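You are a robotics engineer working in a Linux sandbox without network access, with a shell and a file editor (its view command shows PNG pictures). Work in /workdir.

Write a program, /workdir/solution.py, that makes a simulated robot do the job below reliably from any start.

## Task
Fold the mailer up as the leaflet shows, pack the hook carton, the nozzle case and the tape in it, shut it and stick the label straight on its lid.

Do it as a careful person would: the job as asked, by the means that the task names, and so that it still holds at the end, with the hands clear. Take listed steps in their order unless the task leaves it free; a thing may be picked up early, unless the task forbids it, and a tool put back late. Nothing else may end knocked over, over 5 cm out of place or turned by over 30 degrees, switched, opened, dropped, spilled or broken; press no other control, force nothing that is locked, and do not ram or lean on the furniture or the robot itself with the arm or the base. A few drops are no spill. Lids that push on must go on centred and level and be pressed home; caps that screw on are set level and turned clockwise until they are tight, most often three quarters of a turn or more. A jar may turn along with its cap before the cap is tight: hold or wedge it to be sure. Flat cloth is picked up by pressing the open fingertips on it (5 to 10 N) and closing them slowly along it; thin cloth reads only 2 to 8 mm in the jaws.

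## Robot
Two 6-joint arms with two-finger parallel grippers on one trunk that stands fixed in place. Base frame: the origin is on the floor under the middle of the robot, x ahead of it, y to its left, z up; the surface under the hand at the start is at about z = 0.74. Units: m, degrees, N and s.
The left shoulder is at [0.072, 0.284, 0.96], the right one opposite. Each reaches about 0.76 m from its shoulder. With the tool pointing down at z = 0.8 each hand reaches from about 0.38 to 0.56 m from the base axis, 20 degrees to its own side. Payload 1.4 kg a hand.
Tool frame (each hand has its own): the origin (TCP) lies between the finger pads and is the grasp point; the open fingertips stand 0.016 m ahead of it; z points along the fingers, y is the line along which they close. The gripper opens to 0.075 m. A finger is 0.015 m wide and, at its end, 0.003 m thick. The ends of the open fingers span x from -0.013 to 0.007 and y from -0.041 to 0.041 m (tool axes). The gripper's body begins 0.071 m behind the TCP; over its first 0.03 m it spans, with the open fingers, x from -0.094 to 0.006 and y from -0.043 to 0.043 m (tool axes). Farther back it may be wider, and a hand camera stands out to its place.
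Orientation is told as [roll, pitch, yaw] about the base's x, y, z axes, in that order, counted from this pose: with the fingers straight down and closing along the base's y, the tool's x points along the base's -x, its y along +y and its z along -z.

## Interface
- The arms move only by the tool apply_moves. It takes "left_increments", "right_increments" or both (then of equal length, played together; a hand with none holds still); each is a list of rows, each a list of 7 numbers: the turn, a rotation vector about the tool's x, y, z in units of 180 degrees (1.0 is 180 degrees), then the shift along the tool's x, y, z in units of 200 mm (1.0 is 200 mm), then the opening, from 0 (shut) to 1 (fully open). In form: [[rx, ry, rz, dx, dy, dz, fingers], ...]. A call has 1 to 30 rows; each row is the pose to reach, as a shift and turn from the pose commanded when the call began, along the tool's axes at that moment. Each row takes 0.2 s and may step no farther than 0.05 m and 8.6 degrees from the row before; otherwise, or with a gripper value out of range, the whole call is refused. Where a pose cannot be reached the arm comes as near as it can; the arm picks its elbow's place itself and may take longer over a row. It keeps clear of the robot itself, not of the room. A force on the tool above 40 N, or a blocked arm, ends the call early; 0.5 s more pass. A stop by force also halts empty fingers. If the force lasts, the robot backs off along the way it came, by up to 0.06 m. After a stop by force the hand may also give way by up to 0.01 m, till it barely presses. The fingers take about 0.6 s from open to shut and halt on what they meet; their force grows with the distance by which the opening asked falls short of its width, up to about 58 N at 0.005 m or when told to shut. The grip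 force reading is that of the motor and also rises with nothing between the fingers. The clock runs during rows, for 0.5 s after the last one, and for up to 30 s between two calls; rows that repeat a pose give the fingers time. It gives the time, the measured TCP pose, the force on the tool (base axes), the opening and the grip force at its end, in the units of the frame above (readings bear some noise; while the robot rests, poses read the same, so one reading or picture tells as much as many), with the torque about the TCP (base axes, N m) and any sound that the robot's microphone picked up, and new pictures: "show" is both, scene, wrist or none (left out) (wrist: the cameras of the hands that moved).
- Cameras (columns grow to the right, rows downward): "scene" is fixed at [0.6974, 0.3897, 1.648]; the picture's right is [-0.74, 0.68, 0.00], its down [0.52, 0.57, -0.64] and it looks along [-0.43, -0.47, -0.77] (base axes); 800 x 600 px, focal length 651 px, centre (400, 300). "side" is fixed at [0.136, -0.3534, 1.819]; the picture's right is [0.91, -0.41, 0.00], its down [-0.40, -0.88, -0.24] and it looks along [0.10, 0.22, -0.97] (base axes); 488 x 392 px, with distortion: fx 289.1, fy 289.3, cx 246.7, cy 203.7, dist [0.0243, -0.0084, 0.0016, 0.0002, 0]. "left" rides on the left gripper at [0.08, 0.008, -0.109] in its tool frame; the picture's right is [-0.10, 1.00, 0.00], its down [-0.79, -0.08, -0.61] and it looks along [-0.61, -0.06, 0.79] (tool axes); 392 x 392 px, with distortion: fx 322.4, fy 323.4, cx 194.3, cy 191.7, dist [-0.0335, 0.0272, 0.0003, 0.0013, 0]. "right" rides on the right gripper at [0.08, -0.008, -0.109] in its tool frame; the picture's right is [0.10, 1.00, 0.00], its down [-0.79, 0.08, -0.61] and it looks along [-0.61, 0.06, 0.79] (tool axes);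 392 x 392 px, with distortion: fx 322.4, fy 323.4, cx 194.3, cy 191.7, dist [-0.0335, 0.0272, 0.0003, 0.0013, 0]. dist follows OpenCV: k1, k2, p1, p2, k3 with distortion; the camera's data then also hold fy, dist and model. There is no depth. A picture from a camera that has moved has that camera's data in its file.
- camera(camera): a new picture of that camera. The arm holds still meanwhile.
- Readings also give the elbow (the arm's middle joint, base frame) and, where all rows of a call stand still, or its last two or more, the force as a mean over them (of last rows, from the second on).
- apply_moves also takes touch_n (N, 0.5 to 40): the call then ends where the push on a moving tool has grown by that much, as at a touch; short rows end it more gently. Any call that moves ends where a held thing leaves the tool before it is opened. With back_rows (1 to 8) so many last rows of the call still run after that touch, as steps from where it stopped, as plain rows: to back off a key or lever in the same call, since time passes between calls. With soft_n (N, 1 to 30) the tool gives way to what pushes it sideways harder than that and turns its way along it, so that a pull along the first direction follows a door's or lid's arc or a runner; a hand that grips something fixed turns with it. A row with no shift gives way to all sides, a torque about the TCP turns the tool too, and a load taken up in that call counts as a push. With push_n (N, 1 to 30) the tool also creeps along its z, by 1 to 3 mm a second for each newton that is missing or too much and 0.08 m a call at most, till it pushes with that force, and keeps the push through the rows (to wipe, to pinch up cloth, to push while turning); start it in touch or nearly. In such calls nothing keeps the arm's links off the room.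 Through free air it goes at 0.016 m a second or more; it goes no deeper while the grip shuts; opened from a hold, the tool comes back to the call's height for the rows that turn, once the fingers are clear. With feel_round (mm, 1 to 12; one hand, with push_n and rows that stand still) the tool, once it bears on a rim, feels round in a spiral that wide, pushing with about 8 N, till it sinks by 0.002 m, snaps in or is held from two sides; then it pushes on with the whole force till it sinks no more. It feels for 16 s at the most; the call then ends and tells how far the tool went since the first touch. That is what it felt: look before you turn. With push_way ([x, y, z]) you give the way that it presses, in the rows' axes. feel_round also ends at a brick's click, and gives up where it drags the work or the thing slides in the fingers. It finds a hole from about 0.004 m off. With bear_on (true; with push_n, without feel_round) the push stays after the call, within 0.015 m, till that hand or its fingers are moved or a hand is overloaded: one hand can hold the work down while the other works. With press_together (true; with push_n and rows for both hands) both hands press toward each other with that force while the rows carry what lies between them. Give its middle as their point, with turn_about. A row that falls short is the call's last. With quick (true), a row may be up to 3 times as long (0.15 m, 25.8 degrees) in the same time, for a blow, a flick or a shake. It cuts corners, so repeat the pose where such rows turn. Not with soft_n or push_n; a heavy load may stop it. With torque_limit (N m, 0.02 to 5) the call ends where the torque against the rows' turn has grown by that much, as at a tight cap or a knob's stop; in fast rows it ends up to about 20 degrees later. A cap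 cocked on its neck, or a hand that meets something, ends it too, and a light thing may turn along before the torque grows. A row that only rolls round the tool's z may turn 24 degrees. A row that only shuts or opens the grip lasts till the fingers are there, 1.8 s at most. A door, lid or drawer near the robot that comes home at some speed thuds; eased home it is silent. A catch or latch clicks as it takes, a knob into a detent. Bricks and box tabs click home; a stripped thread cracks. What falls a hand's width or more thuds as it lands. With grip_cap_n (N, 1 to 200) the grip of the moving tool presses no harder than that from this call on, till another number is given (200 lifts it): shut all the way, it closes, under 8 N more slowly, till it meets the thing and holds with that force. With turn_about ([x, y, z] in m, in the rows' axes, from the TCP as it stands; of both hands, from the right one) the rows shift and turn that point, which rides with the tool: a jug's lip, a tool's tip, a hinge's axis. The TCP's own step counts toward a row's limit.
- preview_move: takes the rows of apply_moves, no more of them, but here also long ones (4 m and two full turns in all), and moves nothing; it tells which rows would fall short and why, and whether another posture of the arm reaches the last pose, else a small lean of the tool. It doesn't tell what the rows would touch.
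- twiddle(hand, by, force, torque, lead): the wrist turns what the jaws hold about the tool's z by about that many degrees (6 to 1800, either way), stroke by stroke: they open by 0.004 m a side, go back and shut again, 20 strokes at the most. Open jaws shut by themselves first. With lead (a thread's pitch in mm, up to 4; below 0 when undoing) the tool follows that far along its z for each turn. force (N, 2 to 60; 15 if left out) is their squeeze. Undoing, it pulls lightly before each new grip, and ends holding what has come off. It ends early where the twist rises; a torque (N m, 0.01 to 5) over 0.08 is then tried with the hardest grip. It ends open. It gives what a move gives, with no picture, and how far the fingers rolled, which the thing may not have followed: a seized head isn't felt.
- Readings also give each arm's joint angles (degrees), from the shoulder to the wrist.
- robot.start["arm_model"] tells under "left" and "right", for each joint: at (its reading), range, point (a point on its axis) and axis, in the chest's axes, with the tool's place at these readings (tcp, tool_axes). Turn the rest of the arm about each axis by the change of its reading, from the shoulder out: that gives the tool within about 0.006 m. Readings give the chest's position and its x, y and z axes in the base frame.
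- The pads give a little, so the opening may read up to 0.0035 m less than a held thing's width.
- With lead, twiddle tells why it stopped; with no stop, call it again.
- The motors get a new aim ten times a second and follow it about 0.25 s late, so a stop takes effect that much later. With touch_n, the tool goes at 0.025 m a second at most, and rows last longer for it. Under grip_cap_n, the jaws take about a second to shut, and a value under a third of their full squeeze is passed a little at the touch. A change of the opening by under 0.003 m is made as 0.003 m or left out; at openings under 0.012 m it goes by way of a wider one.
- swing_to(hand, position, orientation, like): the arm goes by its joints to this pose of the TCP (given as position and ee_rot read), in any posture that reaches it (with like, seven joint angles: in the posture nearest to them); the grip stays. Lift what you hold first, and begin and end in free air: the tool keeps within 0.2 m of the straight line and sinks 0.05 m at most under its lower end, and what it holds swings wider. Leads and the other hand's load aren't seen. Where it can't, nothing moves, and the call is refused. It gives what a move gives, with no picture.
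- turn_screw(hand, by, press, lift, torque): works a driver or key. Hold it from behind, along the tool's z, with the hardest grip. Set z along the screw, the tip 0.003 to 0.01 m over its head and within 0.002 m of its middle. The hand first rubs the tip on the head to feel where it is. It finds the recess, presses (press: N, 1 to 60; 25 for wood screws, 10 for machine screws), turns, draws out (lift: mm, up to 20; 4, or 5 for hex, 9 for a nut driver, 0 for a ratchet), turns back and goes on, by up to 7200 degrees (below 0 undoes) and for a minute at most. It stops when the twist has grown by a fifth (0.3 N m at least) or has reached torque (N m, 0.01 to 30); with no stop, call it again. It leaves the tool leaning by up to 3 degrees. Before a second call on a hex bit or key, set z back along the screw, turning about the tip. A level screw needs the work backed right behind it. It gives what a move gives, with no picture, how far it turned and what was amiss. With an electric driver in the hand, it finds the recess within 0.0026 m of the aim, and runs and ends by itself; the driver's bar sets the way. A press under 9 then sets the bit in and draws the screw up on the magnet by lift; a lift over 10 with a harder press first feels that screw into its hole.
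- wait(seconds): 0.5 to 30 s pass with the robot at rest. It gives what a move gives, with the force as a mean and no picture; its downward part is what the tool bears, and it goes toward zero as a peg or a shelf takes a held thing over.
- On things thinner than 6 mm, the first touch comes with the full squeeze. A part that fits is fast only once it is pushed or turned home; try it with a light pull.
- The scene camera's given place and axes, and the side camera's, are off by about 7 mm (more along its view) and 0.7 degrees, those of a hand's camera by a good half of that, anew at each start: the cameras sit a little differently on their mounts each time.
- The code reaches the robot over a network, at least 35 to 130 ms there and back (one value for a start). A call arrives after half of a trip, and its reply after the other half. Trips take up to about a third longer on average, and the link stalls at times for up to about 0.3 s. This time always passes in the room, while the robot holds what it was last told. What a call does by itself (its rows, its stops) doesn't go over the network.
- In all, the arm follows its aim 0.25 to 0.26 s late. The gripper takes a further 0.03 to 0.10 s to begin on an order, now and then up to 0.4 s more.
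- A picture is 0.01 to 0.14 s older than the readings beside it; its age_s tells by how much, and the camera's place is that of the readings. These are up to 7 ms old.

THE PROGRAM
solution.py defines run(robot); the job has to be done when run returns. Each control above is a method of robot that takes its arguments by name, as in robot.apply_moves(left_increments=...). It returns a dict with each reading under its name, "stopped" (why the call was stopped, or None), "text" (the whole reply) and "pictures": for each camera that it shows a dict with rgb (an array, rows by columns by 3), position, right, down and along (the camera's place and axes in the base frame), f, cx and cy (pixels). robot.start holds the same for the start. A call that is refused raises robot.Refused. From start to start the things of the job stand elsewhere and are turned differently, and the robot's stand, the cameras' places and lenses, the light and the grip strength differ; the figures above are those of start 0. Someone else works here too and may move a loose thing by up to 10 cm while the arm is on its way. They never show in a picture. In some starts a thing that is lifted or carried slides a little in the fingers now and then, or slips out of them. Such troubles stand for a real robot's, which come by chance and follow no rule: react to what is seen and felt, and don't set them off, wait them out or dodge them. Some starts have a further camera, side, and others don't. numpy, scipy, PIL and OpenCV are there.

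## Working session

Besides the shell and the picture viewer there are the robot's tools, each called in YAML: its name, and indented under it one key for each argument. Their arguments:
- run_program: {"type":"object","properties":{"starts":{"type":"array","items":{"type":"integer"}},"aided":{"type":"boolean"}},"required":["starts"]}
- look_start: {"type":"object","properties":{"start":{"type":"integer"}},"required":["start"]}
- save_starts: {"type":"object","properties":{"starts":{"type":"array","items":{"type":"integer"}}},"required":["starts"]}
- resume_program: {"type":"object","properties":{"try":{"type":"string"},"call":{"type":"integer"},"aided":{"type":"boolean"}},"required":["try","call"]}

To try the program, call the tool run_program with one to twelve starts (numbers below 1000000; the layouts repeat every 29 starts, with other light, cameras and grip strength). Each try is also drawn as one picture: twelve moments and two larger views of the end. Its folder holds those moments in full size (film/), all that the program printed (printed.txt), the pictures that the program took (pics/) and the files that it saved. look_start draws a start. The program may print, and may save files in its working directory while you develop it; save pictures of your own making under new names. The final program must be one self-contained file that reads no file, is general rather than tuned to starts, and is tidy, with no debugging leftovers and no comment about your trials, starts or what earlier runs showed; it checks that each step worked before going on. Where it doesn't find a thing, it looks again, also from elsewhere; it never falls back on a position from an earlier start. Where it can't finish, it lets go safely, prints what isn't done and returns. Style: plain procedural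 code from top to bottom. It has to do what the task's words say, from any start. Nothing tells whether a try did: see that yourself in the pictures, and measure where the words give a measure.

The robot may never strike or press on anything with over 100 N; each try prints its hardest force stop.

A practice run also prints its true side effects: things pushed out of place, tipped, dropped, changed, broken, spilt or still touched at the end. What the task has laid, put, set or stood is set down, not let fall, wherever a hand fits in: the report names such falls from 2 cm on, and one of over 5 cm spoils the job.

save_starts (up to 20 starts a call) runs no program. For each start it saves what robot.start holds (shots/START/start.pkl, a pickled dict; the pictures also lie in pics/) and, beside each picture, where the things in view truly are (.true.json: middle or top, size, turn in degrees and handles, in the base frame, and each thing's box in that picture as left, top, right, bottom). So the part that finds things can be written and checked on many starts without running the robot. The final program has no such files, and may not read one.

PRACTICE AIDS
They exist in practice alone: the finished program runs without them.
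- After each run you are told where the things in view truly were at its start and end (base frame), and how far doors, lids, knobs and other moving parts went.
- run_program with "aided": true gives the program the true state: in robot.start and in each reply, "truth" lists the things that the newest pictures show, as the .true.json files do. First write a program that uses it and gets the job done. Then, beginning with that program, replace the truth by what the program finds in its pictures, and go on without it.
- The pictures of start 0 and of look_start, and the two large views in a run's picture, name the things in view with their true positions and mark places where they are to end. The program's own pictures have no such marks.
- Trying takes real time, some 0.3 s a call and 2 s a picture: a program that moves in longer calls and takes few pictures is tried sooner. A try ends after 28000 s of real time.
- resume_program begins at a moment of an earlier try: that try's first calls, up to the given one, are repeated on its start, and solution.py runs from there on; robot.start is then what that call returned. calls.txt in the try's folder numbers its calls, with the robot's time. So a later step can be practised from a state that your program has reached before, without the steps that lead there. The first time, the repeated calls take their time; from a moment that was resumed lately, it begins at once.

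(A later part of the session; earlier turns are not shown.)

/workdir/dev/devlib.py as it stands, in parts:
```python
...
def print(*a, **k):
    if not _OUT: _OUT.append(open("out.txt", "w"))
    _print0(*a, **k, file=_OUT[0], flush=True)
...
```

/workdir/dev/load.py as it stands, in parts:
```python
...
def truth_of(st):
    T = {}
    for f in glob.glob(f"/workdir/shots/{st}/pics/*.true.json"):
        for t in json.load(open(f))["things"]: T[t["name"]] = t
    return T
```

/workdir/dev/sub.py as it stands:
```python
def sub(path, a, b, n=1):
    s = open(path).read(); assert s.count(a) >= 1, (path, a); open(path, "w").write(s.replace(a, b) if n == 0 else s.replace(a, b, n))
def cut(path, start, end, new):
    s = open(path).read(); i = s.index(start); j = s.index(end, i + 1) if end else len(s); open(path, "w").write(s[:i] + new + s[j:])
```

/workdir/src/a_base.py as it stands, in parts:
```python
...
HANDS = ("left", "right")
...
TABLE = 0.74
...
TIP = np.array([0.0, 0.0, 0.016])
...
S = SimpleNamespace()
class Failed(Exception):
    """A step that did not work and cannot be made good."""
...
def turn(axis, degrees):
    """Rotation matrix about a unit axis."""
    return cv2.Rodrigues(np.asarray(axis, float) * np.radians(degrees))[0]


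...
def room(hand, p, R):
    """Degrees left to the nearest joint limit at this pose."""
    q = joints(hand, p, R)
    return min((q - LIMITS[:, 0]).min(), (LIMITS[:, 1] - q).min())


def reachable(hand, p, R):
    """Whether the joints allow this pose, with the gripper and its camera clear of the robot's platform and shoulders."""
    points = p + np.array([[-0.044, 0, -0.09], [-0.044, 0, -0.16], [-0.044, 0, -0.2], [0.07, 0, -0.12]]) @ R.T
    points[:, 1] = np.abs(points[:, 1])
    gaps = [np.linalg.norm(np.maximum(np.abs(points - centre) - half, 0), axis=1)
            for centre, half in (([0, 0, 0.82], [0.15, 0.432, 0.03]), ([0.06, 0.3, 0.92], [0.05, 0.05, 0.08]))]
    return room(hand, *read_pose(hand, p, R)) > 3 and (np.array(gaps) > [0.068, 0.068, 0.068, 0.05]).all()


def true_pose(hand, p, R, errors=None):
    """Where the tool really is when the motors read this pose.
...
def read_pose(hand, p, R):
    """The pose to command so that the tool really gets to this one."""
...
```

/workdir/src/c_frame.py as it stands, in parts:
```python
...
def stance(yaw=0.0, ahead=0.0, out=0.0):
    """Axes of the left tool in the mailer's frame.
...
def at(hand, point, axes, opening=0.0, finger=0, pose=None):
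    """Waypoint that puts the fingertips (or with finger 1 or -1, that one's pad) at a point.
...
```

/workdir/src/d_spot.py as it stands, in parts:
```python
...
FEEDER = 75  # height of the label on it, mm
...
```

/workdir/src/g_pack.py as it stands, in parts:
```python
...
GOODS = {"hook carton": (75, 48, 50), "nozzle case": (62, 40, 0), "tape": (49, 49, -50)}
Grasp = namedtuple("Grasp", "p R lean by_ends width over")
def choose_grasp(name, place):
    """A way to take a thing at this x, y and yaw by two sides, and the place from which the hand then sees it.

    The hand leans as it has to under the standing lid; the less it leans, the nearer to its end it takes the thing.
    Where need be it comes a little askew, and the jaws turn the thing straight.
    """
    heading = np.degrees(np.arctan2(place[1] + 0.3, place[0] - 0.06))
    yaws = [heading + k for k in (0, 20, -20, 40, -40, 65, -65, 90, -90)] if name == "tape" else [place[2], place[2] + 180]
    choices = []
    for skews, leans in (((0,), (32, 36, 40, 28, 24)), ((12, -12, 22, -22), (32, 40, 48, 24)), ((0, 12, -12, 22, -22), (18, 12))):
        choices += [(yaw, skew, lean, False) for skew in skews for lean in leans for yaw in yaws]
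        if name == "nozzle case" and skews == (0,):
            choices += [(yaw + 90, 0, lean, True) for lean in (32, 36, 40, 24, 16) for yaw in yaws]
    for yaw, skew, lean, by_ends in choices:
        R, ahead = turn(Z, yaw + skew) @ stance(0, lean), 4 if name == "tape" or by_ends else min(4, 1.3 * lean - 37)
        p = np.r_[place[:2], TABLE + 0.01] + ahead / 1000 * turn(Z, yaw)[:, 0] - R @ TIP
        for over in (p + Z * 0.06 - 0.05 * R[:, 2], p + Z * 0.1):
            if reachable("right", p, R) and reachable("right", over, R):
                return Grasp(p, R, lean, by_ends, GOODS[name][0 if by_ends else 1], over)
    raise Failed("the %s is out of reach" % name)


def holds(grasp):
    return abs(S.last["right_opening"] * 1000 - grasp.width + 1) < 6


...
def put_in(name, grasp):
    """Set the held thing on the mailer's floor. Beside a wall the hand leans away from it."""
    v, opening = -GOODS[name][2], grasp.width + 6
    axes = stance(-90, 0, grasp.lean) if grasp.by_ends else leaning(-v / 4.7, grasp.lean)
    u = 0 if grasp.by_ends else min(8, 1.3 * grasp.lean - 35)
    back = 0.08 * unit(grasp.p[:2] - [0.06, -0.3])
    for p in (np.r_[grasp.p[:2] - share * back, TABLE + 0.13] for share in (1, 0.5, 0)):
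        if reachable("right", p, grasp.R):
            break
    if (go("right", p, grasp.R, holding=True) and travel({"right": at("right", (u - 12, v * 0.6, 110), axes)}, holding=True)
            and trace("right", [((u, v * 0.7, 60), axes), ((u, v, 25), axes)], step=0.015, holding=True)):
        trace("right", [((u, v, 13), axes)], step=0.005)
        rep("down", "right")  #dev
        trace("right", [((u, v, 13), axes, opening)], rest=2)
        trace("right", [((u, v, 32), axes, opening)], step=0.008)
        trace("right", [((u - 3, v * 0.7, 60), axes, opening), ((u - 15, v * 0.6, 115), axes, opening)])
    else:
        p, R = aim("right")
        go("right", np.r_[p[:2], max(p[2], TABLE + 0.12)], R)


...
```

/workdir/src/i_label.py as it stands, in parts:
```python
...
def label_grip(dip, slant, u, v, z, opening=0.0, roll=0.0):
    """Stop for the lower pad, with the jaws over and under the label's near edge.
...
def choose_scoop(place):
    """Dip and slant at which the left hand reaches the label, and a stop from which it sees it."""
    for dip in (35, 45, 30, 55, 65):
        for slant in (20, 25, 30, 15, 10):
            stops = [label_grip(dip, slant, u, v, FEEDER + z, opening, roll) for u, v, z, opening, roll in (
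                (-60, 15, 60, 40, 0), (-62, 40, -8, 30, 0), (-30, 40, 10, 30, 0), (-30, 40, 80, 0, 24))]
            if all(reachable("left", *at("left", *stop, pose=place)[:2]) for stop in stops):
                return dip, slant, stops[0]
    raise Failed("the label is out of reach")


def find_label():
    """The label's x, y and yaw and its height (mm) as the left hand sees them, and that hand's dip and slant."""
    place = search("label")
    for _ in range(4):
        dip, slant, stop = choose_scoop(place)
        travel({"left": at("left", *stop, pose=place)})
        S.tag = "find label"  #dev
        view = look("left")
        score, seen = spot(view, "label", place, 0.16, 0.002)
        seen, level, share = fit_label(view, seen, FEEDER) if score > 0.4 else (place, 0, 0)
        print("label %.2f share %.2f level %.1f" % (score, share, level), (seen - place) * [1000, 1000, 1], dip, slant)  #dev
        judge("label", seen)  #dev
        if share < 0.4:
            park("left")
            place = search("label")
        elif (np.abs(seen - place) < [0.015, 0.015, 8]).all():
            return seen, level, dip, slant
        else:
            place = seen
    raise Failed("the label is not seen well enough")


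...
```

```bash
cd /workdir; cat dev/devlib.py dev/e4.py dev/t24.py dev/t26.py dev/sub.py dev/pr.sh dev/show.py
```

```text
# ---------------------------------------------------------------- dev only
import pickle, time, os
np.set_printoptions(precision=1, suppress=True, linewidth=200)
LOG = []
_print0 = print; _OUT = []
def print(*a, **k):
    if not _OUT: _OUT.append(open("out.txt", "w"))
    _print0(*a, **k, file=_OUT[0], flush=True)
_T0 = time.time()
_look0 = look
def look(name):
    r = S.robot.camera(camera=name)
    v = View(name, hand_camera(name, reading(name)) if name in HANDS else S.fixed[name], r["pictures"][name]["rgb"], {h: (*where(h), S.last[h + "_opening"]) for h in HANDS})
    S.truth = r.get("truth")
    LOG.append(dict(tag=getattr(S, "tag", ""), name=name, cam=tuple(v.camera), rgb=v.rgb, truth=S.truth, t=S.last["t"], hands={h: (*where(h), S.last[h + "_opening"]) for h in HANDS}, pose=getattr(S, "pose", None), folds=dict(getattr(S, "folds", {}))))
    return v
def dump():
    pickle.dump(LOG, open("log.pkl", "wb"))
class Counting:
    def __init__(self, robot, n=0): self.r = robot; self.n = n; self.start = robot.start
    def __getattr__(self, k):
        f = getattr(self.r, k)
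        if k == "Refused": return f
        def g(**kw):
            self.n += 1
            return f(**kw)
        return g
def checkpoint(name):
    d = {k: v for k, v in vars(S).items() if k != "robot"}
    d["last"] = {k: v for k, v in d["last"].items() if k != "pictures"}
    d["fixed"] = {k: tuple(v) for k, v in S.fixed.items()}; d["mount"] = {k: tuple(v) for k, v in S.mount.items()}
    d["calls"] = S.robot.n
    pickle.dump(d, open(f"ck_{name}.pkl", "wb"))
    print("CK", name, "call", S.robot.n, "t", S.last["t"], "wall %.0f" % (time.time() - _T0))
def restore(robot, path):
    vars(S).update(pickle.load(open(path, "rb")))
    S.fixed = {k: Camera(*v) for k, v in S.fixed.items()}; S.mount = {k: Camera(*v) for k, v in S.mount.items()}
    S.robot = Counting(robot, S.calls); S.heard = []
def local(p):
    o, A = frame_of(S.pose)
    return A.T @ (p - o) * 1000
def rep(tag, *hands):
    o, A = frame_of(S.pose)
    for h in hands or HANDS:
        p, R = where(h); pa, Ra = aim(h)
        print(tag, h[0], "tip", local(p + R @ TIP), "lag", A.T @ (p + R @ TIP - pa - Ra @ TIP) * 1000, "rot", A.T @ turn_of(R @ Ra.T), "F", A.T @ S.last[h + "_ft_force"], "op %.1f" % (S.last[h + "_opening"] * 1000), S.last["stopped"] or "", *[l for l in S.last["text"].split("\n") if "reach" in l or "sound" in l or "click" in l])
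def angles(tag, *cams):
    S.tag = tag; T = {}
    for c in cams or ("scene",):
        look(c)
        T.update({t["name"]: t for t in S.truth or []})
    m = T.get("mailer")
    short = lambda n: "".join(w[0] for w in n.split()[1:]).upper()
    print(tag, "TRUE", m and (np.round(np.array(m["centre"]) * 1000), m["yaw"] + 90, m["tilt"]), " ".join("%s=%.0f" % (short(n), t["now"]) for n, t in sorted(T.items()) if "now" in t and abs(t["now"]) > 1))
    return T
def tell(tag, *hands):
    T = {t["name"]: t for t in S.last.get("truth") or []}
    m = T.get("mailer")
    short = lambda n: "".join(w[0] for w in n.split()[1:]).upper()
    print(tag, "t%.0f" % S.last["t"], m and ((local(np.array(m["centre"]))[:2]), "%.0f" % (m["yaw"] + 90 - S.pose[2]), m["tilt"]), " ".join("%s=%.0f" % (short(n), t["now"]) for n, t in sorted(T.items()) if "now" in t and abs(t["now"]) > 1))
    for h in hands: rep("   ", h)
    return T
_move0 = move
def move(ways, **kw):
    for h, way in ways.items():
        r = [round(room(h, *read_pose(h, *w[:2]))) for w in way]
        if min(r) < 3: print("ROOM", h, r)
    ok = _move0(ways, **kw)
    if not ok:
        print("SHORT", S.stopped, [l for l in S.last["text"].split("\n") if "reach" in l])
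        S.shorts = getattr(S, "shorts", 0) + 1
        if S.shorts > 5: raise Failed("too many stops")
    return ok
_send0 = send
def send(rows, **kw):
    r = _send0(rows, **kw)
    if r: print("STOP", r[:70])
    for l in S.last["text"].split("\n"):
        if any(k in l for k in ("sound", "click", "heard", "thud")): print("SOUND", l)
    return r
FULL = {"front": "front wall", "back": "back wall", "lid": "lid", "flap": "tuck flap"}
for _h in HANDS: FULL.update({_h + " front ear": _h + " front ear", _h + " back ear": _h + " back ear", _h + " wing": _h + " lid wing", _h + " outer": _h + " outer wall", _h + " top": _h + " wall top", _h + " inner": _h + " inner wall"})
def preview(hand, stops):
    p0, R0 = S.command[hand]; rows = []
    for st in stops:
        p, R, op = at(hand, *st); p, R = read_pose(hand, p, R)
        rows.append([*(turn_of(R0.T @ R) / 180), *(R0.T @ (p - p0) / 0.2), op / JAW])
    return S.robot.preview_move(**{hand + "_increments": rows})

def peek(tag, cam, *hands):
    S.tag = tag; look(cam)
    short = lambda n: "".join(w[0] for w in n.split()[1:]).upper()
    print(tag, " ".join("%s=%.1f" % (short(t["name"]), t["now"]) for t in sorted(S.truth or [], key=lambda t: t["name"]) if "now" in t and abs(t["now"]) > 2))
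    for h in hands: rep("    ", h)
import sys
SH = {k: "".join(w[0] for w in k.split()).upper() if " " in k else k for k in FULL}
def recent(n=4): return {t["name"]: t for e in LOG[-n:] for t in e["truth"] or []}
def truth_pose(T):
    A, B, yaws = [], [], []
    for k, uv in (("front", (-54, 0)), ("back", (54, 0)), ("left outer", (0, 93.3)), ("right outer", (0, -93.3))):
        if "mailer " + FULL[k] in T: A.append(uv); B.append(np.array(T["mailer " + FULL[k]]["pivot"][:2]) * 1000)
    if "mailer" in T: A.append((0, 0)); B.append(np.array(T["mailer"]["centre"][:2]) * 1000); yaws.append((T["mailer"]["yaw"] + 180) % 180 - 90)
    for k in ("front", "back", "lid", "flap"):
        if "mailer " + FULL[k] in T: a = np.array(T["mailer " + FULL[k]]["axis"]); a = a * np.sign(a[1]); yaws.append(np.degrees(np.arctan2(-a[0], a[1])))
    if not A and "mailer lid" in T and getattr(S, "folds", {}).get("back", 0) > 87: A.append((54, 0)); B.append(np.array(T["mailer lid"]["pivot"][:2]) * 1000)
    if not A or not yaws: return None
    yaw = np.mean(yaws); return np.r_[(np.array(B) - np.array(A) @ turn(Z, yaw)[:2, :2].T).mean(0) / 1000, yaw]
def gauged(p, yaw):
    m, g = S.anchor, S.gauge
    return np.r_[m[:2] + g[:2] + turn(Z, g[2])[:2, :2] @ (np.array(p[:2]) - m[:2]), yaw + g[2]]
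_locate0 = locate
def locate(*hands, **kw):
    f = sys._getframe(1); S.tag = "%s:%d" % (f.f_code.co_name, f.f_lineno - f.f_code.co_firstlineno)
    before, old = S.pose, dict(S.folds)
    try: return _locate0(*hands, **kw)
    finally:
        n = len(S.fixed) + 2; T = recent(n); tp = truth_pose(T)
        for e in LOG[-n:]: e["worked"] = dict(kw.get("worked", ())); e["fit"] = S.state; e["locked"] = set(S.locked)
        err = "" if tp is None or not hasattr(S, "gauge") else (S.pose - gauged(tp, tp[2])) * [1000, 1000, 1]
        tr = {k: T["mailer " + n]["now"] for k, n in FULL.items() if "mailer " + n in T}
        show = [k for k in HINGES if k in kw.get("worked", ()) or abs(S.folds[k] - old[k]) > 3 or k in tr and abs(tr[k] - S.folds[k]) > 4]
        d = turn(Z, -before[2])[:2, :2] @ (S.pose - before)[:2] * 1000
        print(S.tag, "c%d t%.0f" % (S.robot.n, S.last["t"]), "(%.0f %.0f %.0f)" % (*S.pose[:2] * 1000, S.pose[2]), "moved %.0f %.0f %.0f" % (*d, S.pose[2] - before[2]), "err", err, "tilt %.1f" % np.hypot(*S.state[3:5]), "sh %.2f" % S.share,
              " ".join("%s=%.0f%s" % (SH[k], S.folds[k], "/%.0f" % tr[k] if k in tr else "") for k in show))
def judge(name, place):
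    t = recent(1).get(name)
    if t: e = place - gauged(t["centre"], t["yaw"] + (90 if name == "label" else 0)); print("  spot error", e[:2] * 1000, "%.0f" % ((e[2] + 90) % 180 - 90))
def show_items():
    T = recent(); m = truth_pose(T); line = ""
    for n in GOODS:
        if n in T and m is not None:
            t = T[n]; q = turn(Z, -m[2]) @ (np.array(t["centre"]) - [*m[:2], TABLE]) * 1000
            if abs(q[1]) < 120: line += " %s %.0f %.0f %.0f y%.0f t%.0f" % (n[:4], *q, (t["yaw"] - m[2] + 90) % 180 - 90, t["tilt"])
    print("  items", line)
def lab(tag, *cams):
    S.tag = tag
    for c in cams: look(c)
    T = recent(len(cams) or 1); t = T.get("label"); f = T.get("mailer lid")
    if t and f and np.hypot(*(np.array(t["centre"]) - f["pivot"])[:2]) < 0.12:
        a = np.array(f["axis"]) * np.sign(f["axis"][1]); yw = np.degrees(np.arctan2(-a[0], a[1]))
        d = turn(Z, -yw) @ (np.array(t["centre"]) - f["pivot"]) * 1000 + [54, 0, 0]
        print(tag, "TRUE label", d, "yaw %.0f" % (t["yaw"] + 90 - yw), "tilt", t["tilt"], "z", (np.array(t["foot_top_z"]) - TABLE) * 1000, "lid", f["now"])
    else: print(tag, t and (t["centre"], t["yaw"], t["tilt"], t["foot_top_z"]))
def first(robot):
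    begin(Counting(robot)); find_mailer(); S.tag = "start"
    tp = truth_pose(recent(len(S.fixed)))
    if tp is not None: S.anchor, S.gauge = tp, S.pose - tp; print("gauge", S.gauge * [1000, 1000, 1], "pose", S.pose * [1000, 1000, 1])
def chain(robot, begin_at=0, stop_at=99, ck=None):
    try:
        if ck: restore(robot, ck)
        else: first(robot); checkpoint("0")
        for i, stage in list(enumerate(STAGES))[begin_at:stop_at]:
            stage(); checkpoint(str(i + 1)); _print0(i + 1, S.robot.n, end="; ")
    except Failed as e: print("FAILED", e); _print0("FAILED", e)
    finally: dump()
STAGES = [raise_walls, prepare_sides, lock_sides, pack, crease_lid, close, label]
def run(robot):
    chain(robot)
exec(open("/workdir/dev/load.py").read())
S.errors = {h: np.zeros(17) for h in HANDS}
rng = np.random.default_rng(0); bad = []; n = 0
for st in range(29):
    T = truth_of(st)
    for name in GOODS:
        t = T[name]; place = np.r_[t["centre"][:2], t["yaw"]]
        for k in range(8):
            q = place + (np.r_[rng.uniform(-1, 1, 2) * (0.008 if k < 4 else 0.07), rng.uniform(-1, 1) * (4 if k < 4 else 25)] if k else 0)
            try:
                g = choose_grasp(name, q); sk = (np.degrees(np.arctan2(-g.R[0, 1], g.R[1, 1])) - q[2] + 45) % 90 - 45
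                if k == 0 and (g.lean != 32 or g.by_ends or name != "tape" and abs(sk) > 1): print(st, name, q[:2] * 1000, g.lean, g.by_ends, "%.0f" % sk)
            except Failed: bad.append((st, name, k, int(q[0] * 1000), int(q[1] * 1000)))
print(len(bad), bad)
exec(open("/workdir/dev/load.py").read())
S.errors = {h: np.zeros(17) for h in HANDS}
for st in range(29):
    t = truth_of(st)["label"]; place = np.r_[t["centre"][:2], t["yaw"] + 90]
    try: print(st, choose_scoop(place)[:2], end="; ")
    except Failed: print(st, place * [1000, 1000, 1], "FAIL")
print()
for stop in (VIEWPOINTS["lid"], ((0, 75, 130), stance(60, 0, 30), 0), ((-5, 60, 140), stance(-90, 5, 0), 75), ((-5, 60, 140), stance(-90, 5, 8), 75)):
    out = []
    for y in np.arange(-0.09, 0.01, 0.03):
        S.pose = np.array([0.42, y, -17]); p, R, _ = at("right", *stop); out.append("%3.0f%s" % (room("right", p, R), "" if reachable("right", p, R) else "!"))
    print(*out)
def sub(path, a, b, n=1):
    s = open(path).read(); assert s.count(a) >= 1, (path, a); open(path, "w").write(s.replace(a, b) if n == 0 else s.replace(a, b, n))
def cut(path, start, end, new):
    s = open(path).read(); i = s.index(start); j = s.index(end, i + 1) if end else len(s); open(path, "w").write(s[:i] + new + s[j:])
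#!/bin/bash
d=$(ls -d /workdir/runs/${1} /workdir/runs/${1}_* 2>/dev/null | tail -1)
grep -v "^ *grip " $d/out.txt | sed 's/LIW=[0-9.]* //; s/RIW=[0-9.]* //; s/LWT=[0-9.]* //; s/RWT=[0-9.]* *//; s/LOW=[0-9.]* //; s/ROW=[0-9.]* *//; s/[LR][FB]E=90[.0?]* //g; s/[LR]O=90?* //g; s/[LR]T=8[01]?* //g; s/[LR]I=9[89]?* //g; s/  */ /g' | cut -c1-140
import sys, pickle, cv2, numpy as np, glob
run = (glob.glob(f"/workdir/runs/{sys.argv[1]}") + sorted(glob.glob(f"/workdir/runs/{sys.argv[1]}_*")))[0]
L = pickle.load(open(run + "/log.pkl", "rb"))
if len(sys.argv) == 2:
    print([(i, e["tag"], e["name"]) for i, e in enumerate(L)]); sys.exit()
idx = eval("list(" + sys.argv[2] + ")") if sys.argv[2] != "all" else range(len(L))
size = int(sys.argv[3]) if len(sys.argv) > 3 else 392
cols = int(sys.argv[4]) if len(sys.argv) > 4 else 4
sys.path.insert(0, "/workdir/dev"); exec(open("/workdir/dev/load.py").read())
ims = []
for i in idx:
    e = L[i]; im = e["rgb"][..., ::-1]
    if e["name"] in ("scene", "side"):
        cam = Camera(*e["cam"]); c = np.array([e["pose"][0] + 0.02, e["pose"][1], 0.8]); q = project(cam, c)
        r = cam.focal[0] * 0.22 / np.linalg.norm(c - cam.p)
        M = np.array([[size / 2 / r, 0, size / 2 - q[0] * size / 2 / r], [0, size / 2 / r, size / 2 - q[1] * size / 2 / r]])
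        im = cv2.warpAffine(im, M, (size, size), flags=cv2.INTER_CUBIC)
    else: im = cv2.resize(im[::-1, ::-1], (size, size), interpolation=cv2.INTER_CUBIC)
    im = np.ascontiguousarray(im); cv2.putText(im, f"{i % len(L)} {e['tag']} {e['name']}", (3, 14), 0, 0.5, (0, 0, 255), 1); ims.append(im)
while len(ims) % cols and len(ims) > cols: ims.append(ims[0] * 0)
cv2.imwrite("/workdir/v/a.png", np.vstack([np.hstack(ims[i:i + cols]) for i in range(0, len(ims), cols)]))
```

```bash
cd /workdir; cat dev/load.py; cat > dev/t27.py <<'EOF'
exec(open("/workdir/dev/load.py").read())
S.errors = {h: np.zeros(17) for h in HANDS}
def gaps(hand,p,R):
    points = p + np.array([[-0.044, 0, -0.09], [-0.044, 0, -0.16], [-0.044, 0, -0.2], [0.07, 0, -0.12]]) @ R.T
    points[:, 1] = np.abs(points[:, 1])
    g = np.array([np.linalg.norm(np.maximum(np.abs(points - centre) - half, 0), axis=1)
            for centre, half in (([0, 0, 0.82], [0.15, 0.432, 0.03]), ([0.06, 0.3, 0.92], [0.05, 0.05, 0.08]))])
    return "room %3.0f body %3.0f cam %3.0f" % (room(hand,p,R), g[:, :3].min()*1000, g[:,3].min()*1000)
for st in range(29):
    t = truth_of(st)["label"]; print(st, np.r_[np.array(t["centre"][:2])*1000, t["yaw"] + 90], end="; ")
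print()
for st in (4, 12):
    t = truth_of(st)["label"]; place = np.r_[t["centre"][:2], t["yaw"] + 90]
    for dip in (35, 45, 55, 65):
      for slant in (10, 20, 30):
        stops = [label_grip(dip, slant, u, v, FEEDER + z, opening, roll) for u, v, z, opening, roll in (
                (-60, 15, 60, 40, 0), (-62, 40, -8, 30, 0), (-30, 40, 10, 30, 0), (-30, 40, 80, 0, 24))]
        print(st, dip, slant, " | ".join(gaps("left", *at("left", *stop, pose=place)[:2]) for stop in stops))
EOF
python3 dev/t27.py
```

```text
import glob
exec("".join(open(f).read() for f in sorted(glob.glob("/workdir/src/*.py"))))
import pickle, json, sys, time
np.set_printoptions(precision=1, suppress=True, linewidth=200)
def start_of(st): return pickle.load(open(f"/workdir/shots/{st}/start.pkl", "rb"))
def truth_of(st):
    T = {}
    for f in glob.glob(f"/workdir/shots/{st}/pics/*.true.json"):
        for t in json.load(open(f))["things"]: T[t["name"]] = t
    return T
0 [340. 284.  -8.]; 1 [423. 315. -27.]; 2 [363. 265. -17.]; 3 [387. 372. -30.]; 4 [286. 362.  11.]; 5 [369. 402.  -9.]; 6 [386. 368. -26.]; 7 [419. 359.   4.]; 8 [407. 303.  14.]; 9 [523. 370.  -2.]; 10 [461. 259. -11.]; 11 [305. 425.  -2.]; 12 [334. 300.  25.]; 13 [415. 241.   1.]; 14 [444. 428.   3.]; 15 [442. 261.  -3.]; 16 [538. 352.   7.]; 17 [444. 465. -21.]; 18 [450. 412.   6.]; 19 [382. 388.  -8.]; 20 [330. 310. -11.]; 21 [331. 307. -32.]; 22 [414. 471.  -5.]; 23 [335. 407.  19.]; 24 [428. 386. -24.]; 25 [370. 380.  -7.]; 26 [461. 378.  15.]; 27 [332. 389.  -7.]; 28 [349. 374.   2.]; 
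4 35 10 room  10 body  64 cam  17 | room   7 body  25 cam   7 | room   6 body  48 cam  39 | room   7 body  49 cam  36
4 35 20 room  18 body  90 cam   7 | room  18 body  28 cam   0 | room  17 body  52 cam  29 | room  15 body  80 cam  27
4 35 30 room  26 body  83 cam   1 | room  29 body  39 cam  24 | room  28 body  62 cam  38 | room  23 body 111 cam  22
4 45 10 room  14 body  68 cam  35 | room   9 body  37 cam  25 | room  11 body  63 cam  57 | room  13 body  57 cam  53
4 45 20 room  21 body  97 cam  26 | room  19 body  37 cam  16 | room  21 body  65 cam  48 | room  19 body  85 cam  45
4 45 30 room  28 body  93 cam  21 | room  29 body  45 cam  30 | room  31 body  72 cam  54 | room  26 body 114 cam  40
4 55 10 room  20 body  79 cam  57 | room  13 body  48 cam  46 | room  17 body  79 cam  77 | room  19 body  76 cam  74
4 55 20 room  25 body 105 cam  50 | room  22 body  47 cam  38 | room  25 body  79 cam  70 | room  24 body  98 cam  66
4 55 30 room  32 body 101 cam  45 | room  31 body  53 cam  46 | room  34 body  83 cam  74 | room  30 body 122 cam  63
4 65 10 room  26 body  98 cam  82 | room  18 body  60 cam  69 | room  24 body  94 cam 100 | room  26 body 101 cam  96
4 65 20 room  30 body 118 cam  76 | room  26 body  58 cam  63 | room  31 body  92 cam  95 | room  30 body 116 cam  91
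4 65 30 room  36 body 109 cam  72 | room  34 body  62 cam  67 | room  39 body  94 cam  97 | room  35 body 135 cam  88
12 35 10 room  -2 body   9 cam  97 | room -63 body   0 cam  61 | room -15 body   1 cam  92 | room   5 body  39 cam 113
12 35 20 room  -5 body   0 cam  74 | room -24 body   3 cam  55 | room -13 body  17 cam  83 | room   5 body  43 cam  94
12 35 30 room  -5 body  18 cam  57 | room -11 body  30 cam  42 | room  -6 body  53 cam  71 | room   7 body  44 cam  79
12 45 10 room   4 body  36 cam 109 | room -12 body   0 cam  85 | room  -6 body  24 cam 115 | room  13 body  73 cam 130
12 45 20 room   2 body  23 cam  89 | room -11 body  13 cam  71 | room  -4 body  33 cam 100 | room  13 body  71 cam 112
12 45 30 room   2 body  29 cam  75 | room  -5 body  41 cam  59 | room   1 body  65 cam  88 | room  14 body  71 cam  98
12 55 10 room  11 body  65 cam 125 | room  -4 body  21 cam 106 | room   4 body  50 cam 134 | room  16 body 101 cam 149
12 55 20 room  10 body  52 cam 108 | room  -3 body  29 cam  91 | room   5 body  58 cam 120 | room  20 body  97 cam 132
12 55 30 room  10 body  53 cam  96 | room   2 body  52 cam  80 | room   9 body  83 cam 109 | room  21 body  93 cam 120
12 65 10 room  18 body  91 cam 145 | room   5 body  51 cam 126 | room  13 body  83 cam 155 | room  13 body 130 cam 169
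12 65 20 room  17 body  82 cam 131 | room   6 body  56 cam 113 | room  14 body  87 cam 142 | room  25 body 123 cam 155
12 65 30 room  17 body  80 cam 120 | room  10 body  64 cam 102 | room  17 body  98 cam 131 | room  28 body 116 cam 144
```

```bash
cd /workdir; cat dev/dry.py; nproc; free -g | head -2; ls runs | tail -8
```

```text
exec(open("/workdir/dev/geo.py").read())
REC = {}; CUR = [None]; NOM = {}
def rep(*a): pass
def peek(*a): pass
def lab(*a): pass
def checkpoint(*a): pass
def pause(s): pass
def locate(tag=""): S.folds.update(NOM.get(tag, {}))
def lag(hand): return np.array([0, 7.0, 7.4])
def bear_down(*a): pass
def insist(*a): pass
def where(hand): return S.command[hand]
def aim(hand): return S.command[hand]
def read_pose(hand, p, R): return p, R
def true_pose(hand, p, R, e=None): return p, R
SKIP = [False]
def send(rows, **kw):
    o, A = frame_of(S.pose)
    for h, way in rows.items():
        if not SKIP[0]:
            for p, R, op in way: REC.setdefault(CUR[0], []).append((h, A.T @ (p - o), A.T @ R, op, S.pose.copy()))
        S.command[h] = way[-1][:2]; S.opening[h] = way[-1][2]
def travel(goals):
    for h, g in goals.items(): S.command[h] = g[:2]; S.opening[h] = g[2]
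def park(hand): S.command[hand] = park_pose(hand)[:2]
_mv = move
def move(ways, **kw):
    for h in ways:
        if np.linalg.norm(S.command[h][0] - park_pose(h)[0]) < 1e-6: S.command[h] = ways[h][0][:2]
    return _mv(ways, **kw)
def stage(name): CUR[0] = name
def reset(pose):
    S.pose = np.array(pose, float); S.folds = {k: 0.0 for k in PANELS}; S.opening = {h: 0.0 for h in HANDS}
    S.command = {h: park_pose(h)[:2] for h in HANDS}; S.last = {"text": "click", "right_grip_force": 0}; S.heard = []
def joints_v(hand, P, R):
    s = SIGN[hand]; w = P + R @ WRIST - [0.06, 0.3 * s, 0.96]; hd = np.arctan2(w[:, 1], w[:, 0])
    out = np.c_[np.cos(hd), np.sin(hd), 0 * hd]; ac = np.c_[-out[:, 1], out[:, 0], 0 * hd]; z = R[:, :, 2]
    pitch = np.arctan2((z * out).sum(1), z[:, 2]) % (2 * np.pi)
    link = np.sin(pitch)[:, None] * out + np.cos(pitch)[:, None] * Z; hinge = -np.cos(pitch)[:, None] * out + np.sin(pitch)[:, None] * Z
    end = w - WRIST_LINK * link; r = (end * out).sum(1) - 0.02; h = end[:, 2]; fore = np.hypot(*FOREARM)
    bend = np.arccos(np.clip((r * r + h * h - UPPER_ARM ** 2 - fore ** 2) / (2 * UPPER_ARM * fore), -1, 1))
    sh = np.arctan2(r, h) - np.arctan2(fore * np.sin(bend), UPPER_ARM + fore * np.cos(bend)); el = bend + np.arctan2(FOREARM[1], FOREARM[0])
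    lean = np.pi / 2 + s * np.arcsin(np.clip((z * ac).sum(1), -1, 1)); roll = s * np.arctan2(-(R[:, :, 1] * hinge).sum(1), -(R[:, :, 0] * hinge).sum(1))
    return np.degrees(np.c_[-s * hd, sh, el, pitch - sh - el, lean, roll])
HP = np.vstack([_house[::7], _cyl[::9], _cam[::5], _brk[::4]]) / 1000
def stage_room(name, pose):
    o, A = frame_of(pose); best = (99, ""); bd = 999
    for h in HANDS:
        rows = [r for r in REC[name] if r[0] == h]
        if not rows: continue
        P = np.array([r[1] for r in rows]) @ A.T + o; R = A @ np.array([r[2] for r in rows]); q = joints_v(h, P, R)
        m = np.minimum(q - LIMITS[:, 0], LIMITS[:, 1] - q); i, j = np.unravel_index(m.argmin(), m.shape)
        best = min(best, (m.min(), "%s%d" % (h[0], j + 1)))
        bd = min(bd, body_dist((np.einsum("nij,kj->nki", R[::3], HP) + P[::3, None]).reshape(-1, 3) * 1000).min())
    return best[0], best[1], bd
def hand_cloud(name):
    C = []
    for h, p, R, op, _ in REC[name]:
        k = round(op * 1000)
        if k not in _F: _F[k] = finger_pts(k)
        C.append(np.vstack([HP * 1000, _F[k][::5]]) @ R.T + p * 1000)
    return np.vstack(C)
def table(name, xs, ys, yaws):
    C = hand_cloud(name); lo = C[C[:, 2] < 24]; mid = C[C[:, 2] < 82]
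    ext = lambda P: "u %d..%d v %d..%d" % (P[:, 0].min(), P[:, 0].max(), P[:, 1].min(), P[:, 1].max()) if len(P) else "-"
    print("==", name, "| z<24:", ext(lo), "| z<82:", ext(mid), "| leaflet reach %d" % (C[C[:, 2] < 270, 0] - 0.5 * C[C[:, 2] < 270, 2]).max())
    for yaw in yaws:
        for x in xs:
            print("  yaw %3d x %.2f " % (yaw, x), " ".join((lambda r: "%3.0f%s%s" % (r[0], r[1] if r[0] < 4 else "  ", "B" if r[2] < 28 else " "))(stage_room(name, (x, y, yaw))) for y in ys))
def dry():
    reset((0.33, 0, 0)); stage("take back"); take_ear("back", 0)
    trace("right", [ear_grip("back", angle, 50, 0) for angle in (0, 15, 30, 42, 54)], step=0.015)
    reset((0.43, 0, 18)); S.folds.update(back=81); stage("take front"); take_ear("front", 45)
    reset((0.39, 0, 0)); S.folds.update(back=80, front=90); stage("right side"); take_front_wall("left"); tilt_front_wall("left", 82); prepare_side("right")
    reset((0.39, 0, 0)); S.folds.update(back=69, front=81); stage("left side"); take_front_wall("right"); prepare_side("left")
    stage("lock"); S.folds.update(back=66); tilt_front_wall("right", 90); NOM["stood"] = dict(back=82); pinch_ears("left"); let_go("right", 45, 70); roll_side("right"); hold_side("right"); let_go("left", 28, 80); roll_side("left"); let_go("left", 30, 80); let_go("right", 30, 80)
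    reset((0.45, 0, 0)); S.folds.update(back=90, front=90); stage("flap"); take_side("left"); crease_flap()
    reset((0.41, 0, 0)); S.folds.update(back=90, front=90, lid=-9); stage("wings"); take_side("left"); crease_wing("right"); flatten_wing("right", 12); take_side("right"); leave_side("left"); crease_wing("left"); flatten_wing("left", 14); leave_side("right")
    reset((0.42, 0, 0)); S.folds.update(back=90, front=90, lid=-9, flap=75); stage("shut"); shut_lid("right")
    reset((0.42, 0, 0)); stage("label"); lay_label(30, 25)
if __name__ == "__main__":
    dry(); ys = np.arange(-0.18, 0.121, 0.03); print(" " * 17, " ".join("%6.2f" % y for y in ys))
    for n in sys.argv[1:]:
        table(n, (0.33, 0.36, 0.39, 0.42, 0.45), ys, (-15, 0, 15))
2
               total        used        free      shared  buff/cache   available
Mem:               3           0           3           0           0           3
114_start12
114_start16
115_start1
115_start12
115_start17
115_start21
116_start1
117_start12
```

```bash
cd /workdir; cat > /tmp/ed.py <<'EOF'
exec(open("/workdir/dev/sub.py").read())
cut("src/a_base.py", "def reachable(", "def true_pose(", '''def leeway(hand, p, R):
    """Spare mm between the gripper or its camera and the robot's platform and shoulders; joint limits count likewise."""
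    points = p + np.array([[-0.044, 0, -0.09], [-0.044, 0, -0.16], [-0.044, 0, -0.2], [0.07, 0, -0.12]]) @ R.T
    points[:, 1] = np.abs(points[:, 1])
    gaps = [np.linalg.norm(np.maximum(np.abs(points - centre) - half, 0), axis=1)
            for centre, half in (([0, 0, 0.82], [0.15, 0.432, 0.03]), ([0.06, 0.3, 0.92], [0.05, 0.05, 0.08]))]
    return min(4 * (room(hand, *read_pose(hand, p, R)) - 3), (1000 * np.array(gaps) - [68, 68, 68, 50]).min())


def within_reach(hand, choices, what):
    """Of (poses, result) pairs, the first result whose poses all have leeway, or else the one that lacks least."""
    best = (-12, None)
    for poses, result in choices:
        least = min(leeway(hand, *pose[:2]) for pose in poses)
        if least > 0:
            return result
        best = max(best, (least, result), key=lambda choice: choice[0])
    if best[1] is None:
        raise Failed("the %s is out of reach" % what)
    return best[1]


''')
cut("src/g_pack.py", "    for yaw, skew, lean, by_ends in choices:", "def holds(", '''    grasps = []
    for yaw, skew, lean, by_ends in choices:
        R, ahead = turn(Z, yaw + skew) @ stance(0, lean), 4 if name == "tape" or by_ends else min(4, 1.3 * lean - 37)
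        p = np.r_[place[:2], TABLE + 0.01] + ahead / 1000 * turn(Z, yaw)[:, 0] - R @ TIP
        grasps += [Grasp(p, R, lean, by_ends, GOODS[name][0 if by_ends else 1], over)
                   for over in (p + Z * 0.06 - 0.05 * R[:, 2], p + Z * 0.1)]
    return within_reach("right", [([(grasp.p, grasp.R), (grasp.over, grasp.R)], grasp) for grasp in grasps], name)


''')
sub("src/g_pack.py", 'if reachable("right", p, grasp.R):', 'if leeway("right", p, grasp.R) > 0:')
cut("src/i_label.py", "    for dip in (35, 45, 30, 55, 65):", "def find_label(", '''    choices = []
    for dips, slants in (((35, 45, 30, 55), (20, 25, 30, 15, 10)), ((45, 55, 65), (20, 30, 38, 45))):
        for dip, slant in ((dip, slant) for dip in dips for slant in slants):
            stops = [label_grip(dip, slant, u, v, FEEDER + z, opening, roll) for u, v, z, opening, roll in (
                (-60, 15, 60, 40, 0), (-62, 40, -8, 30, 0), (-30, 40, 10, 30, 0), (-30, 40, 80, 0, 24))]
            choices.append(([at("left", *stop, pose=place) for stop in stops], (dip, slant, stops[0])))
    return within_reach("left", choices, "label")


''')
sub("dev/t26.py", 'reachable("right", p, R)', 'leeway("right", p, R) > 0')
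EOF
python3 /tmp/ed.py; python3 dev/t26.py; python3 dev/t24.py
```

```text
0 (35, 25); 1 (35, 20); 2 (35, 20); 3 (35, 20); 4 (55, 45); 5 (35, 20); 6 (35, 20); 7 (35, 20); 8 (35, 25); 9 (35, 20); 10 (35, 20); 11 (35, 20); 12 (65, 30); 13 (35, 20); 14 (35, 20); 15 (35, 20); 16 (35, 20); 17 (35, 20); 18 (35, 20); 19 (35, 20); 20 (35, 25); 21 (35, 20); 22 (35, 20); 23 (35, 30); 24 (35, 20); 25 (35, 20); 26 (35, 20); 27 (35, 20); 28 (35, 20); 
 21  18  15  11
 36  30  25  19
 29  26  24  21
 36  35  33  31
7 nozzle case [ 597. -380.] 32 True 0
10 nozzle case [ 616. -463.] 32 True -0
10 tape [ 688. -497.] 40 False 8
12 nozzle case [ 249. -438.] 32 True 0
28 hook carton [ 574. -285.] 32 False 12
7 [(10, 'nozzle case', 4, 681, -523), (10, 'tape', 6, 738, -442), (12, 'hook carton', 0, 274, -362), (12, 'hook carton', 1, 273, -364), (12, 'hook carton', 6, 287, -382), (12, 'hook carton', 7, 286, -403), (12, 'nozzle case', 6, 190, -415)]
```

```bash
cd /workdir; grep -n "gripped" runs/115_start12/out.txt runs/115_start12/printed.txt 2>/dev/null | head; cat > dev/t28.py <<'EOF'
exec(open("/workdir/dev/t27.py").read().split("for st in")[0])
T = truth_of(12)
for n in GOODS: print(n, T[n]["centre"], T[n]["yaw"])
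place = np.r_[T["hook carton"]["centre"][:2], T["hook carton"]["yaw"]]
for yaw in (place[2], place[2]+180, place[2]-90, place[2]+90):
  for skew in (0, 22, -22):
    for lean in (32, 24, 12, 0):
        R, ahead = turn(Z, yaw + skew) @ stance(0, lean), min(4, 1.3 * lean - 37)
        p = np.r_[place[:2], TABLE + 0.01] + ahead / 1000 * turn(Z, yaw)[:, 0] - R @ TIP
        if leeway("right", p, R) > -45: print("%.0f" % yaw, skew, lean, " | ".join(gaps("right", q, R) for q in (p, p + Z * 0.06 - 0.05 * R[:, 2], p + Z * 0.1)))
EOF
python3 dev/t28.py; ls shots/12/pics
```

```text
runs/115_start12/out.txt:78:gripped r tip [-162.3 -261.5  128.7] lag [-0.  0.  0.] rot [0. 0. 0.] F [ 2.  -0.4  0.7] op 61.0  right hand out of reach, approached as far as the arm can: row 1 (row 1: the arm would meet the robot's body; short by 0.031 m and 4.0 degrees)
hook carton [0.274, -0.362, 0.752] -14.0
nozzle case [0.249, -0.438, 0.752] -24.0
tape [0.223, -0.513, 0.752] 162.0
-14 0 12 room  22 body 124 cam  21 | room  33 body 145 cam  39 | room  33 body 153 cam  49
-14 0 0 room  30 body 131 cam  41 | room  37 body 171 cam  60 | room  39 body 168 cam  60
-14 22 12 room  22 body 125 cam  20 | room  33 body 145 cam  43 | room  34 body 153 cam  52
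-14 22 0 room  30 body 132 cam  41 | room  37 body 172 cam  60 | room  39 body 169 cam  60
-14 -22 32 room   8 body 105 cam  22 | room  18 body 103 cam  40 | room  21 body 120 cam  62
-14 -22 24 room  14 body 117 cam  22 | room  25 body 121 cam  45 | room  26 body 136 cam  62
-14 -22 12 room  22 body 121 cam  31 | room  33 body 146 cam  57 | room  34 body 152 cam  65
-14 -22 0 room  30 body 124 cam  48 | room  37 body 166 cam  71 | room  39 body 163 cam  71
-104 0 32 room  14 body 128 cam 155 | room   7 body 174 cam 180 | room  14 body 168 cam 173
-104 0 24 room  19 body 127 cam 154 | room  14 body 171 cam 189 | room  19 body 166 cam 182
-104 0 12 room  26 body 125 cam 154 | room  23 body 167 cam 196 | room  26 body 165 cam 193
-104 0 0 room  29 body 122 cam 154 | room  32 body 163 cam 190 | room  32 body 162 cam 190
-104 22 32 room  22 body 121 cam 105 | room  31 body 154 cam 129 | room  33 body 157 cam 131
-104 22 24 room  24 body 126 cam 109 | room  36 body 162 cam 147 | room  36 body 164 cam 145
-104 22 12 room  28 body 133 cam 117 | room  39 body 171 cam 155 | room  39 body 173 cam 156
-104 22 0 room  33 body 139 cam 128 | room  37 body 180 cam 163 | room  40 body 175 cam 163
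-104 -22 32 room  -8 body 135 cam 200 | room -13 body 189 cam 230 | room  -8 body 174 cam 215
-104 -22 24 room  -3 body 128 cam 196 | room  -8 body 179 cam 231 | room  -3 body 167 cam 218
-104 -22 12 room   3 body 118 cam 187 | room   1 body 163 cam 231 | room   3 body 157 cam 221
-104 -22 0 room   9 body 107 cam 178 | room   9 body 148 cam 214 | room   9 body 148 cam 214
76 0 32 room   9 body 121 cam 108 | room   2 body 162 cam 143 | room   9 body 163 cam 133
76 0 24 room  15 body 123 cam 107 | room   9 body 162 cam 152 | room  15 body 163 cam 144
76 0 12 room  22 body 125 cam 107 | room  19 body 163 cam 167 | room  22 body 164 cam 159
76 0 0 room  28 body 126 cam 110 | room  28 body 166 cam 179 | room  28 body 164 cam 171
76 22 24 room  -7 body 124 cam 149 | room -11 body 171 cam 190 | room  -7 body 164 cam 177
76 22 12 room  -1 body 117 cam 141 | room  -3 body 159 cam 193 | room  -1 body 156 cam 184
76 22 0 room   5 body 109 cam 135 | room   5 body 149 cam 195 | room   5 body 149 cam 188
76 -22 32 room  24 body 115 cam  58 | room  26 body 141 cam 102 | room  34 body 144 cam  97
76 -22 24 room  26 body 122 cam  62 | room  33 body 149 cam 120 | room  37 body 153 cam 114
76 -22 12 room  29 body 132 cam  71 | room  38 body 166 cam 144 | room  40 body 168 cam 137
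76 -22 0 room  33 body 141 cam  85 | room  37 body 181 cam 155 | room  40 body 176 cam 155
000_left.json
000_left.png
000_left.true.json
000_right.json
000_right.png
000_right.true.json
000_scene.json
000_scene.png
000_scene.true.json
000_side.json
000_side.png
000_side.true.json
```

```bash
cd /workdir; python3 - <<'EOF'
exec(open("/workdir/dev/load.py").read())
T = truth_of(12)
for n,t in T.items():
    if "mailer" not in n: print(n, {k:v for k,v in t.items() if k not in ("name","box")})
im = cv2.imread("shots/12/pics/000_scene.png"); im2 = cv2.imread("shots/12/pics/000_right.png")
cv2.imwrite("v/a.png", np.hstack([im, cv2.resize(im2,(600,600))]))
EOF
sed -n 76,90p runs/115_start12/out.txt | cut -c1-200
```

```text
hook carton {'centre': [0.274, -0.362, 0.752], 'size': [0.075, 0.048, 0.016], 'yaw': -14.0, 'tilt': 0, 'foot_top_z': [0.744, 0.76]}
nozzle case {'centre': [0.249, -0.438, 0.752], 'size': [0.062, 0.04, 0.016], 'yaw': -24.0, 'tilt': 0, 'foot_top_z': [0.744, 0.76]}
tape {'centre': [0.223, -0.513, 0.752], 'size': [0.049, 0.049, 0.016], 'yaw': 162.0, 'tilt': 0, 'foot_top_z': [0.744, 0.76]}
label {'centre': [0.334, 0.3, 0.815], 'size': [0.1, 0.091, 0.0], 'yaw': -65.0, 'tilt': 0, 'foot_top_z': [0.814, 0.816]}
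STOP out of reach
SHORT out of reach ["right hand out of reach, approached as far as the arm can: row 1 (row 1: the arm would meet the robot's body; short by 0.031 m and 4.0 degrees)"]
gripped r tip [-162.3 -261.5  128.7] lag [-0.  0.  0.] rot [0. 0. 0.] F [ 2.  -0.4  0.7] op 61.0  right hand out of reach, approached as far as the arm can: row 1 (row 1: the arm would meet the robot'
grip 0.1 -21.972368489446666 32 False
STOP out of reach
SHORT out of reach ["right hand out of reach, approached as far as the arm can: row 1 (row 1: the arm would meet the robot's body; short by 0.013 m and 3.0 degrees)"]
STOP out of reach
SHORT out of reach ["right hand out of reach, approached as far as the arm can: row 1 (row 1: the arm would meet the robot's body; short by 0.033 m and 0.0 degrees)"]
FAILED too many stops
```

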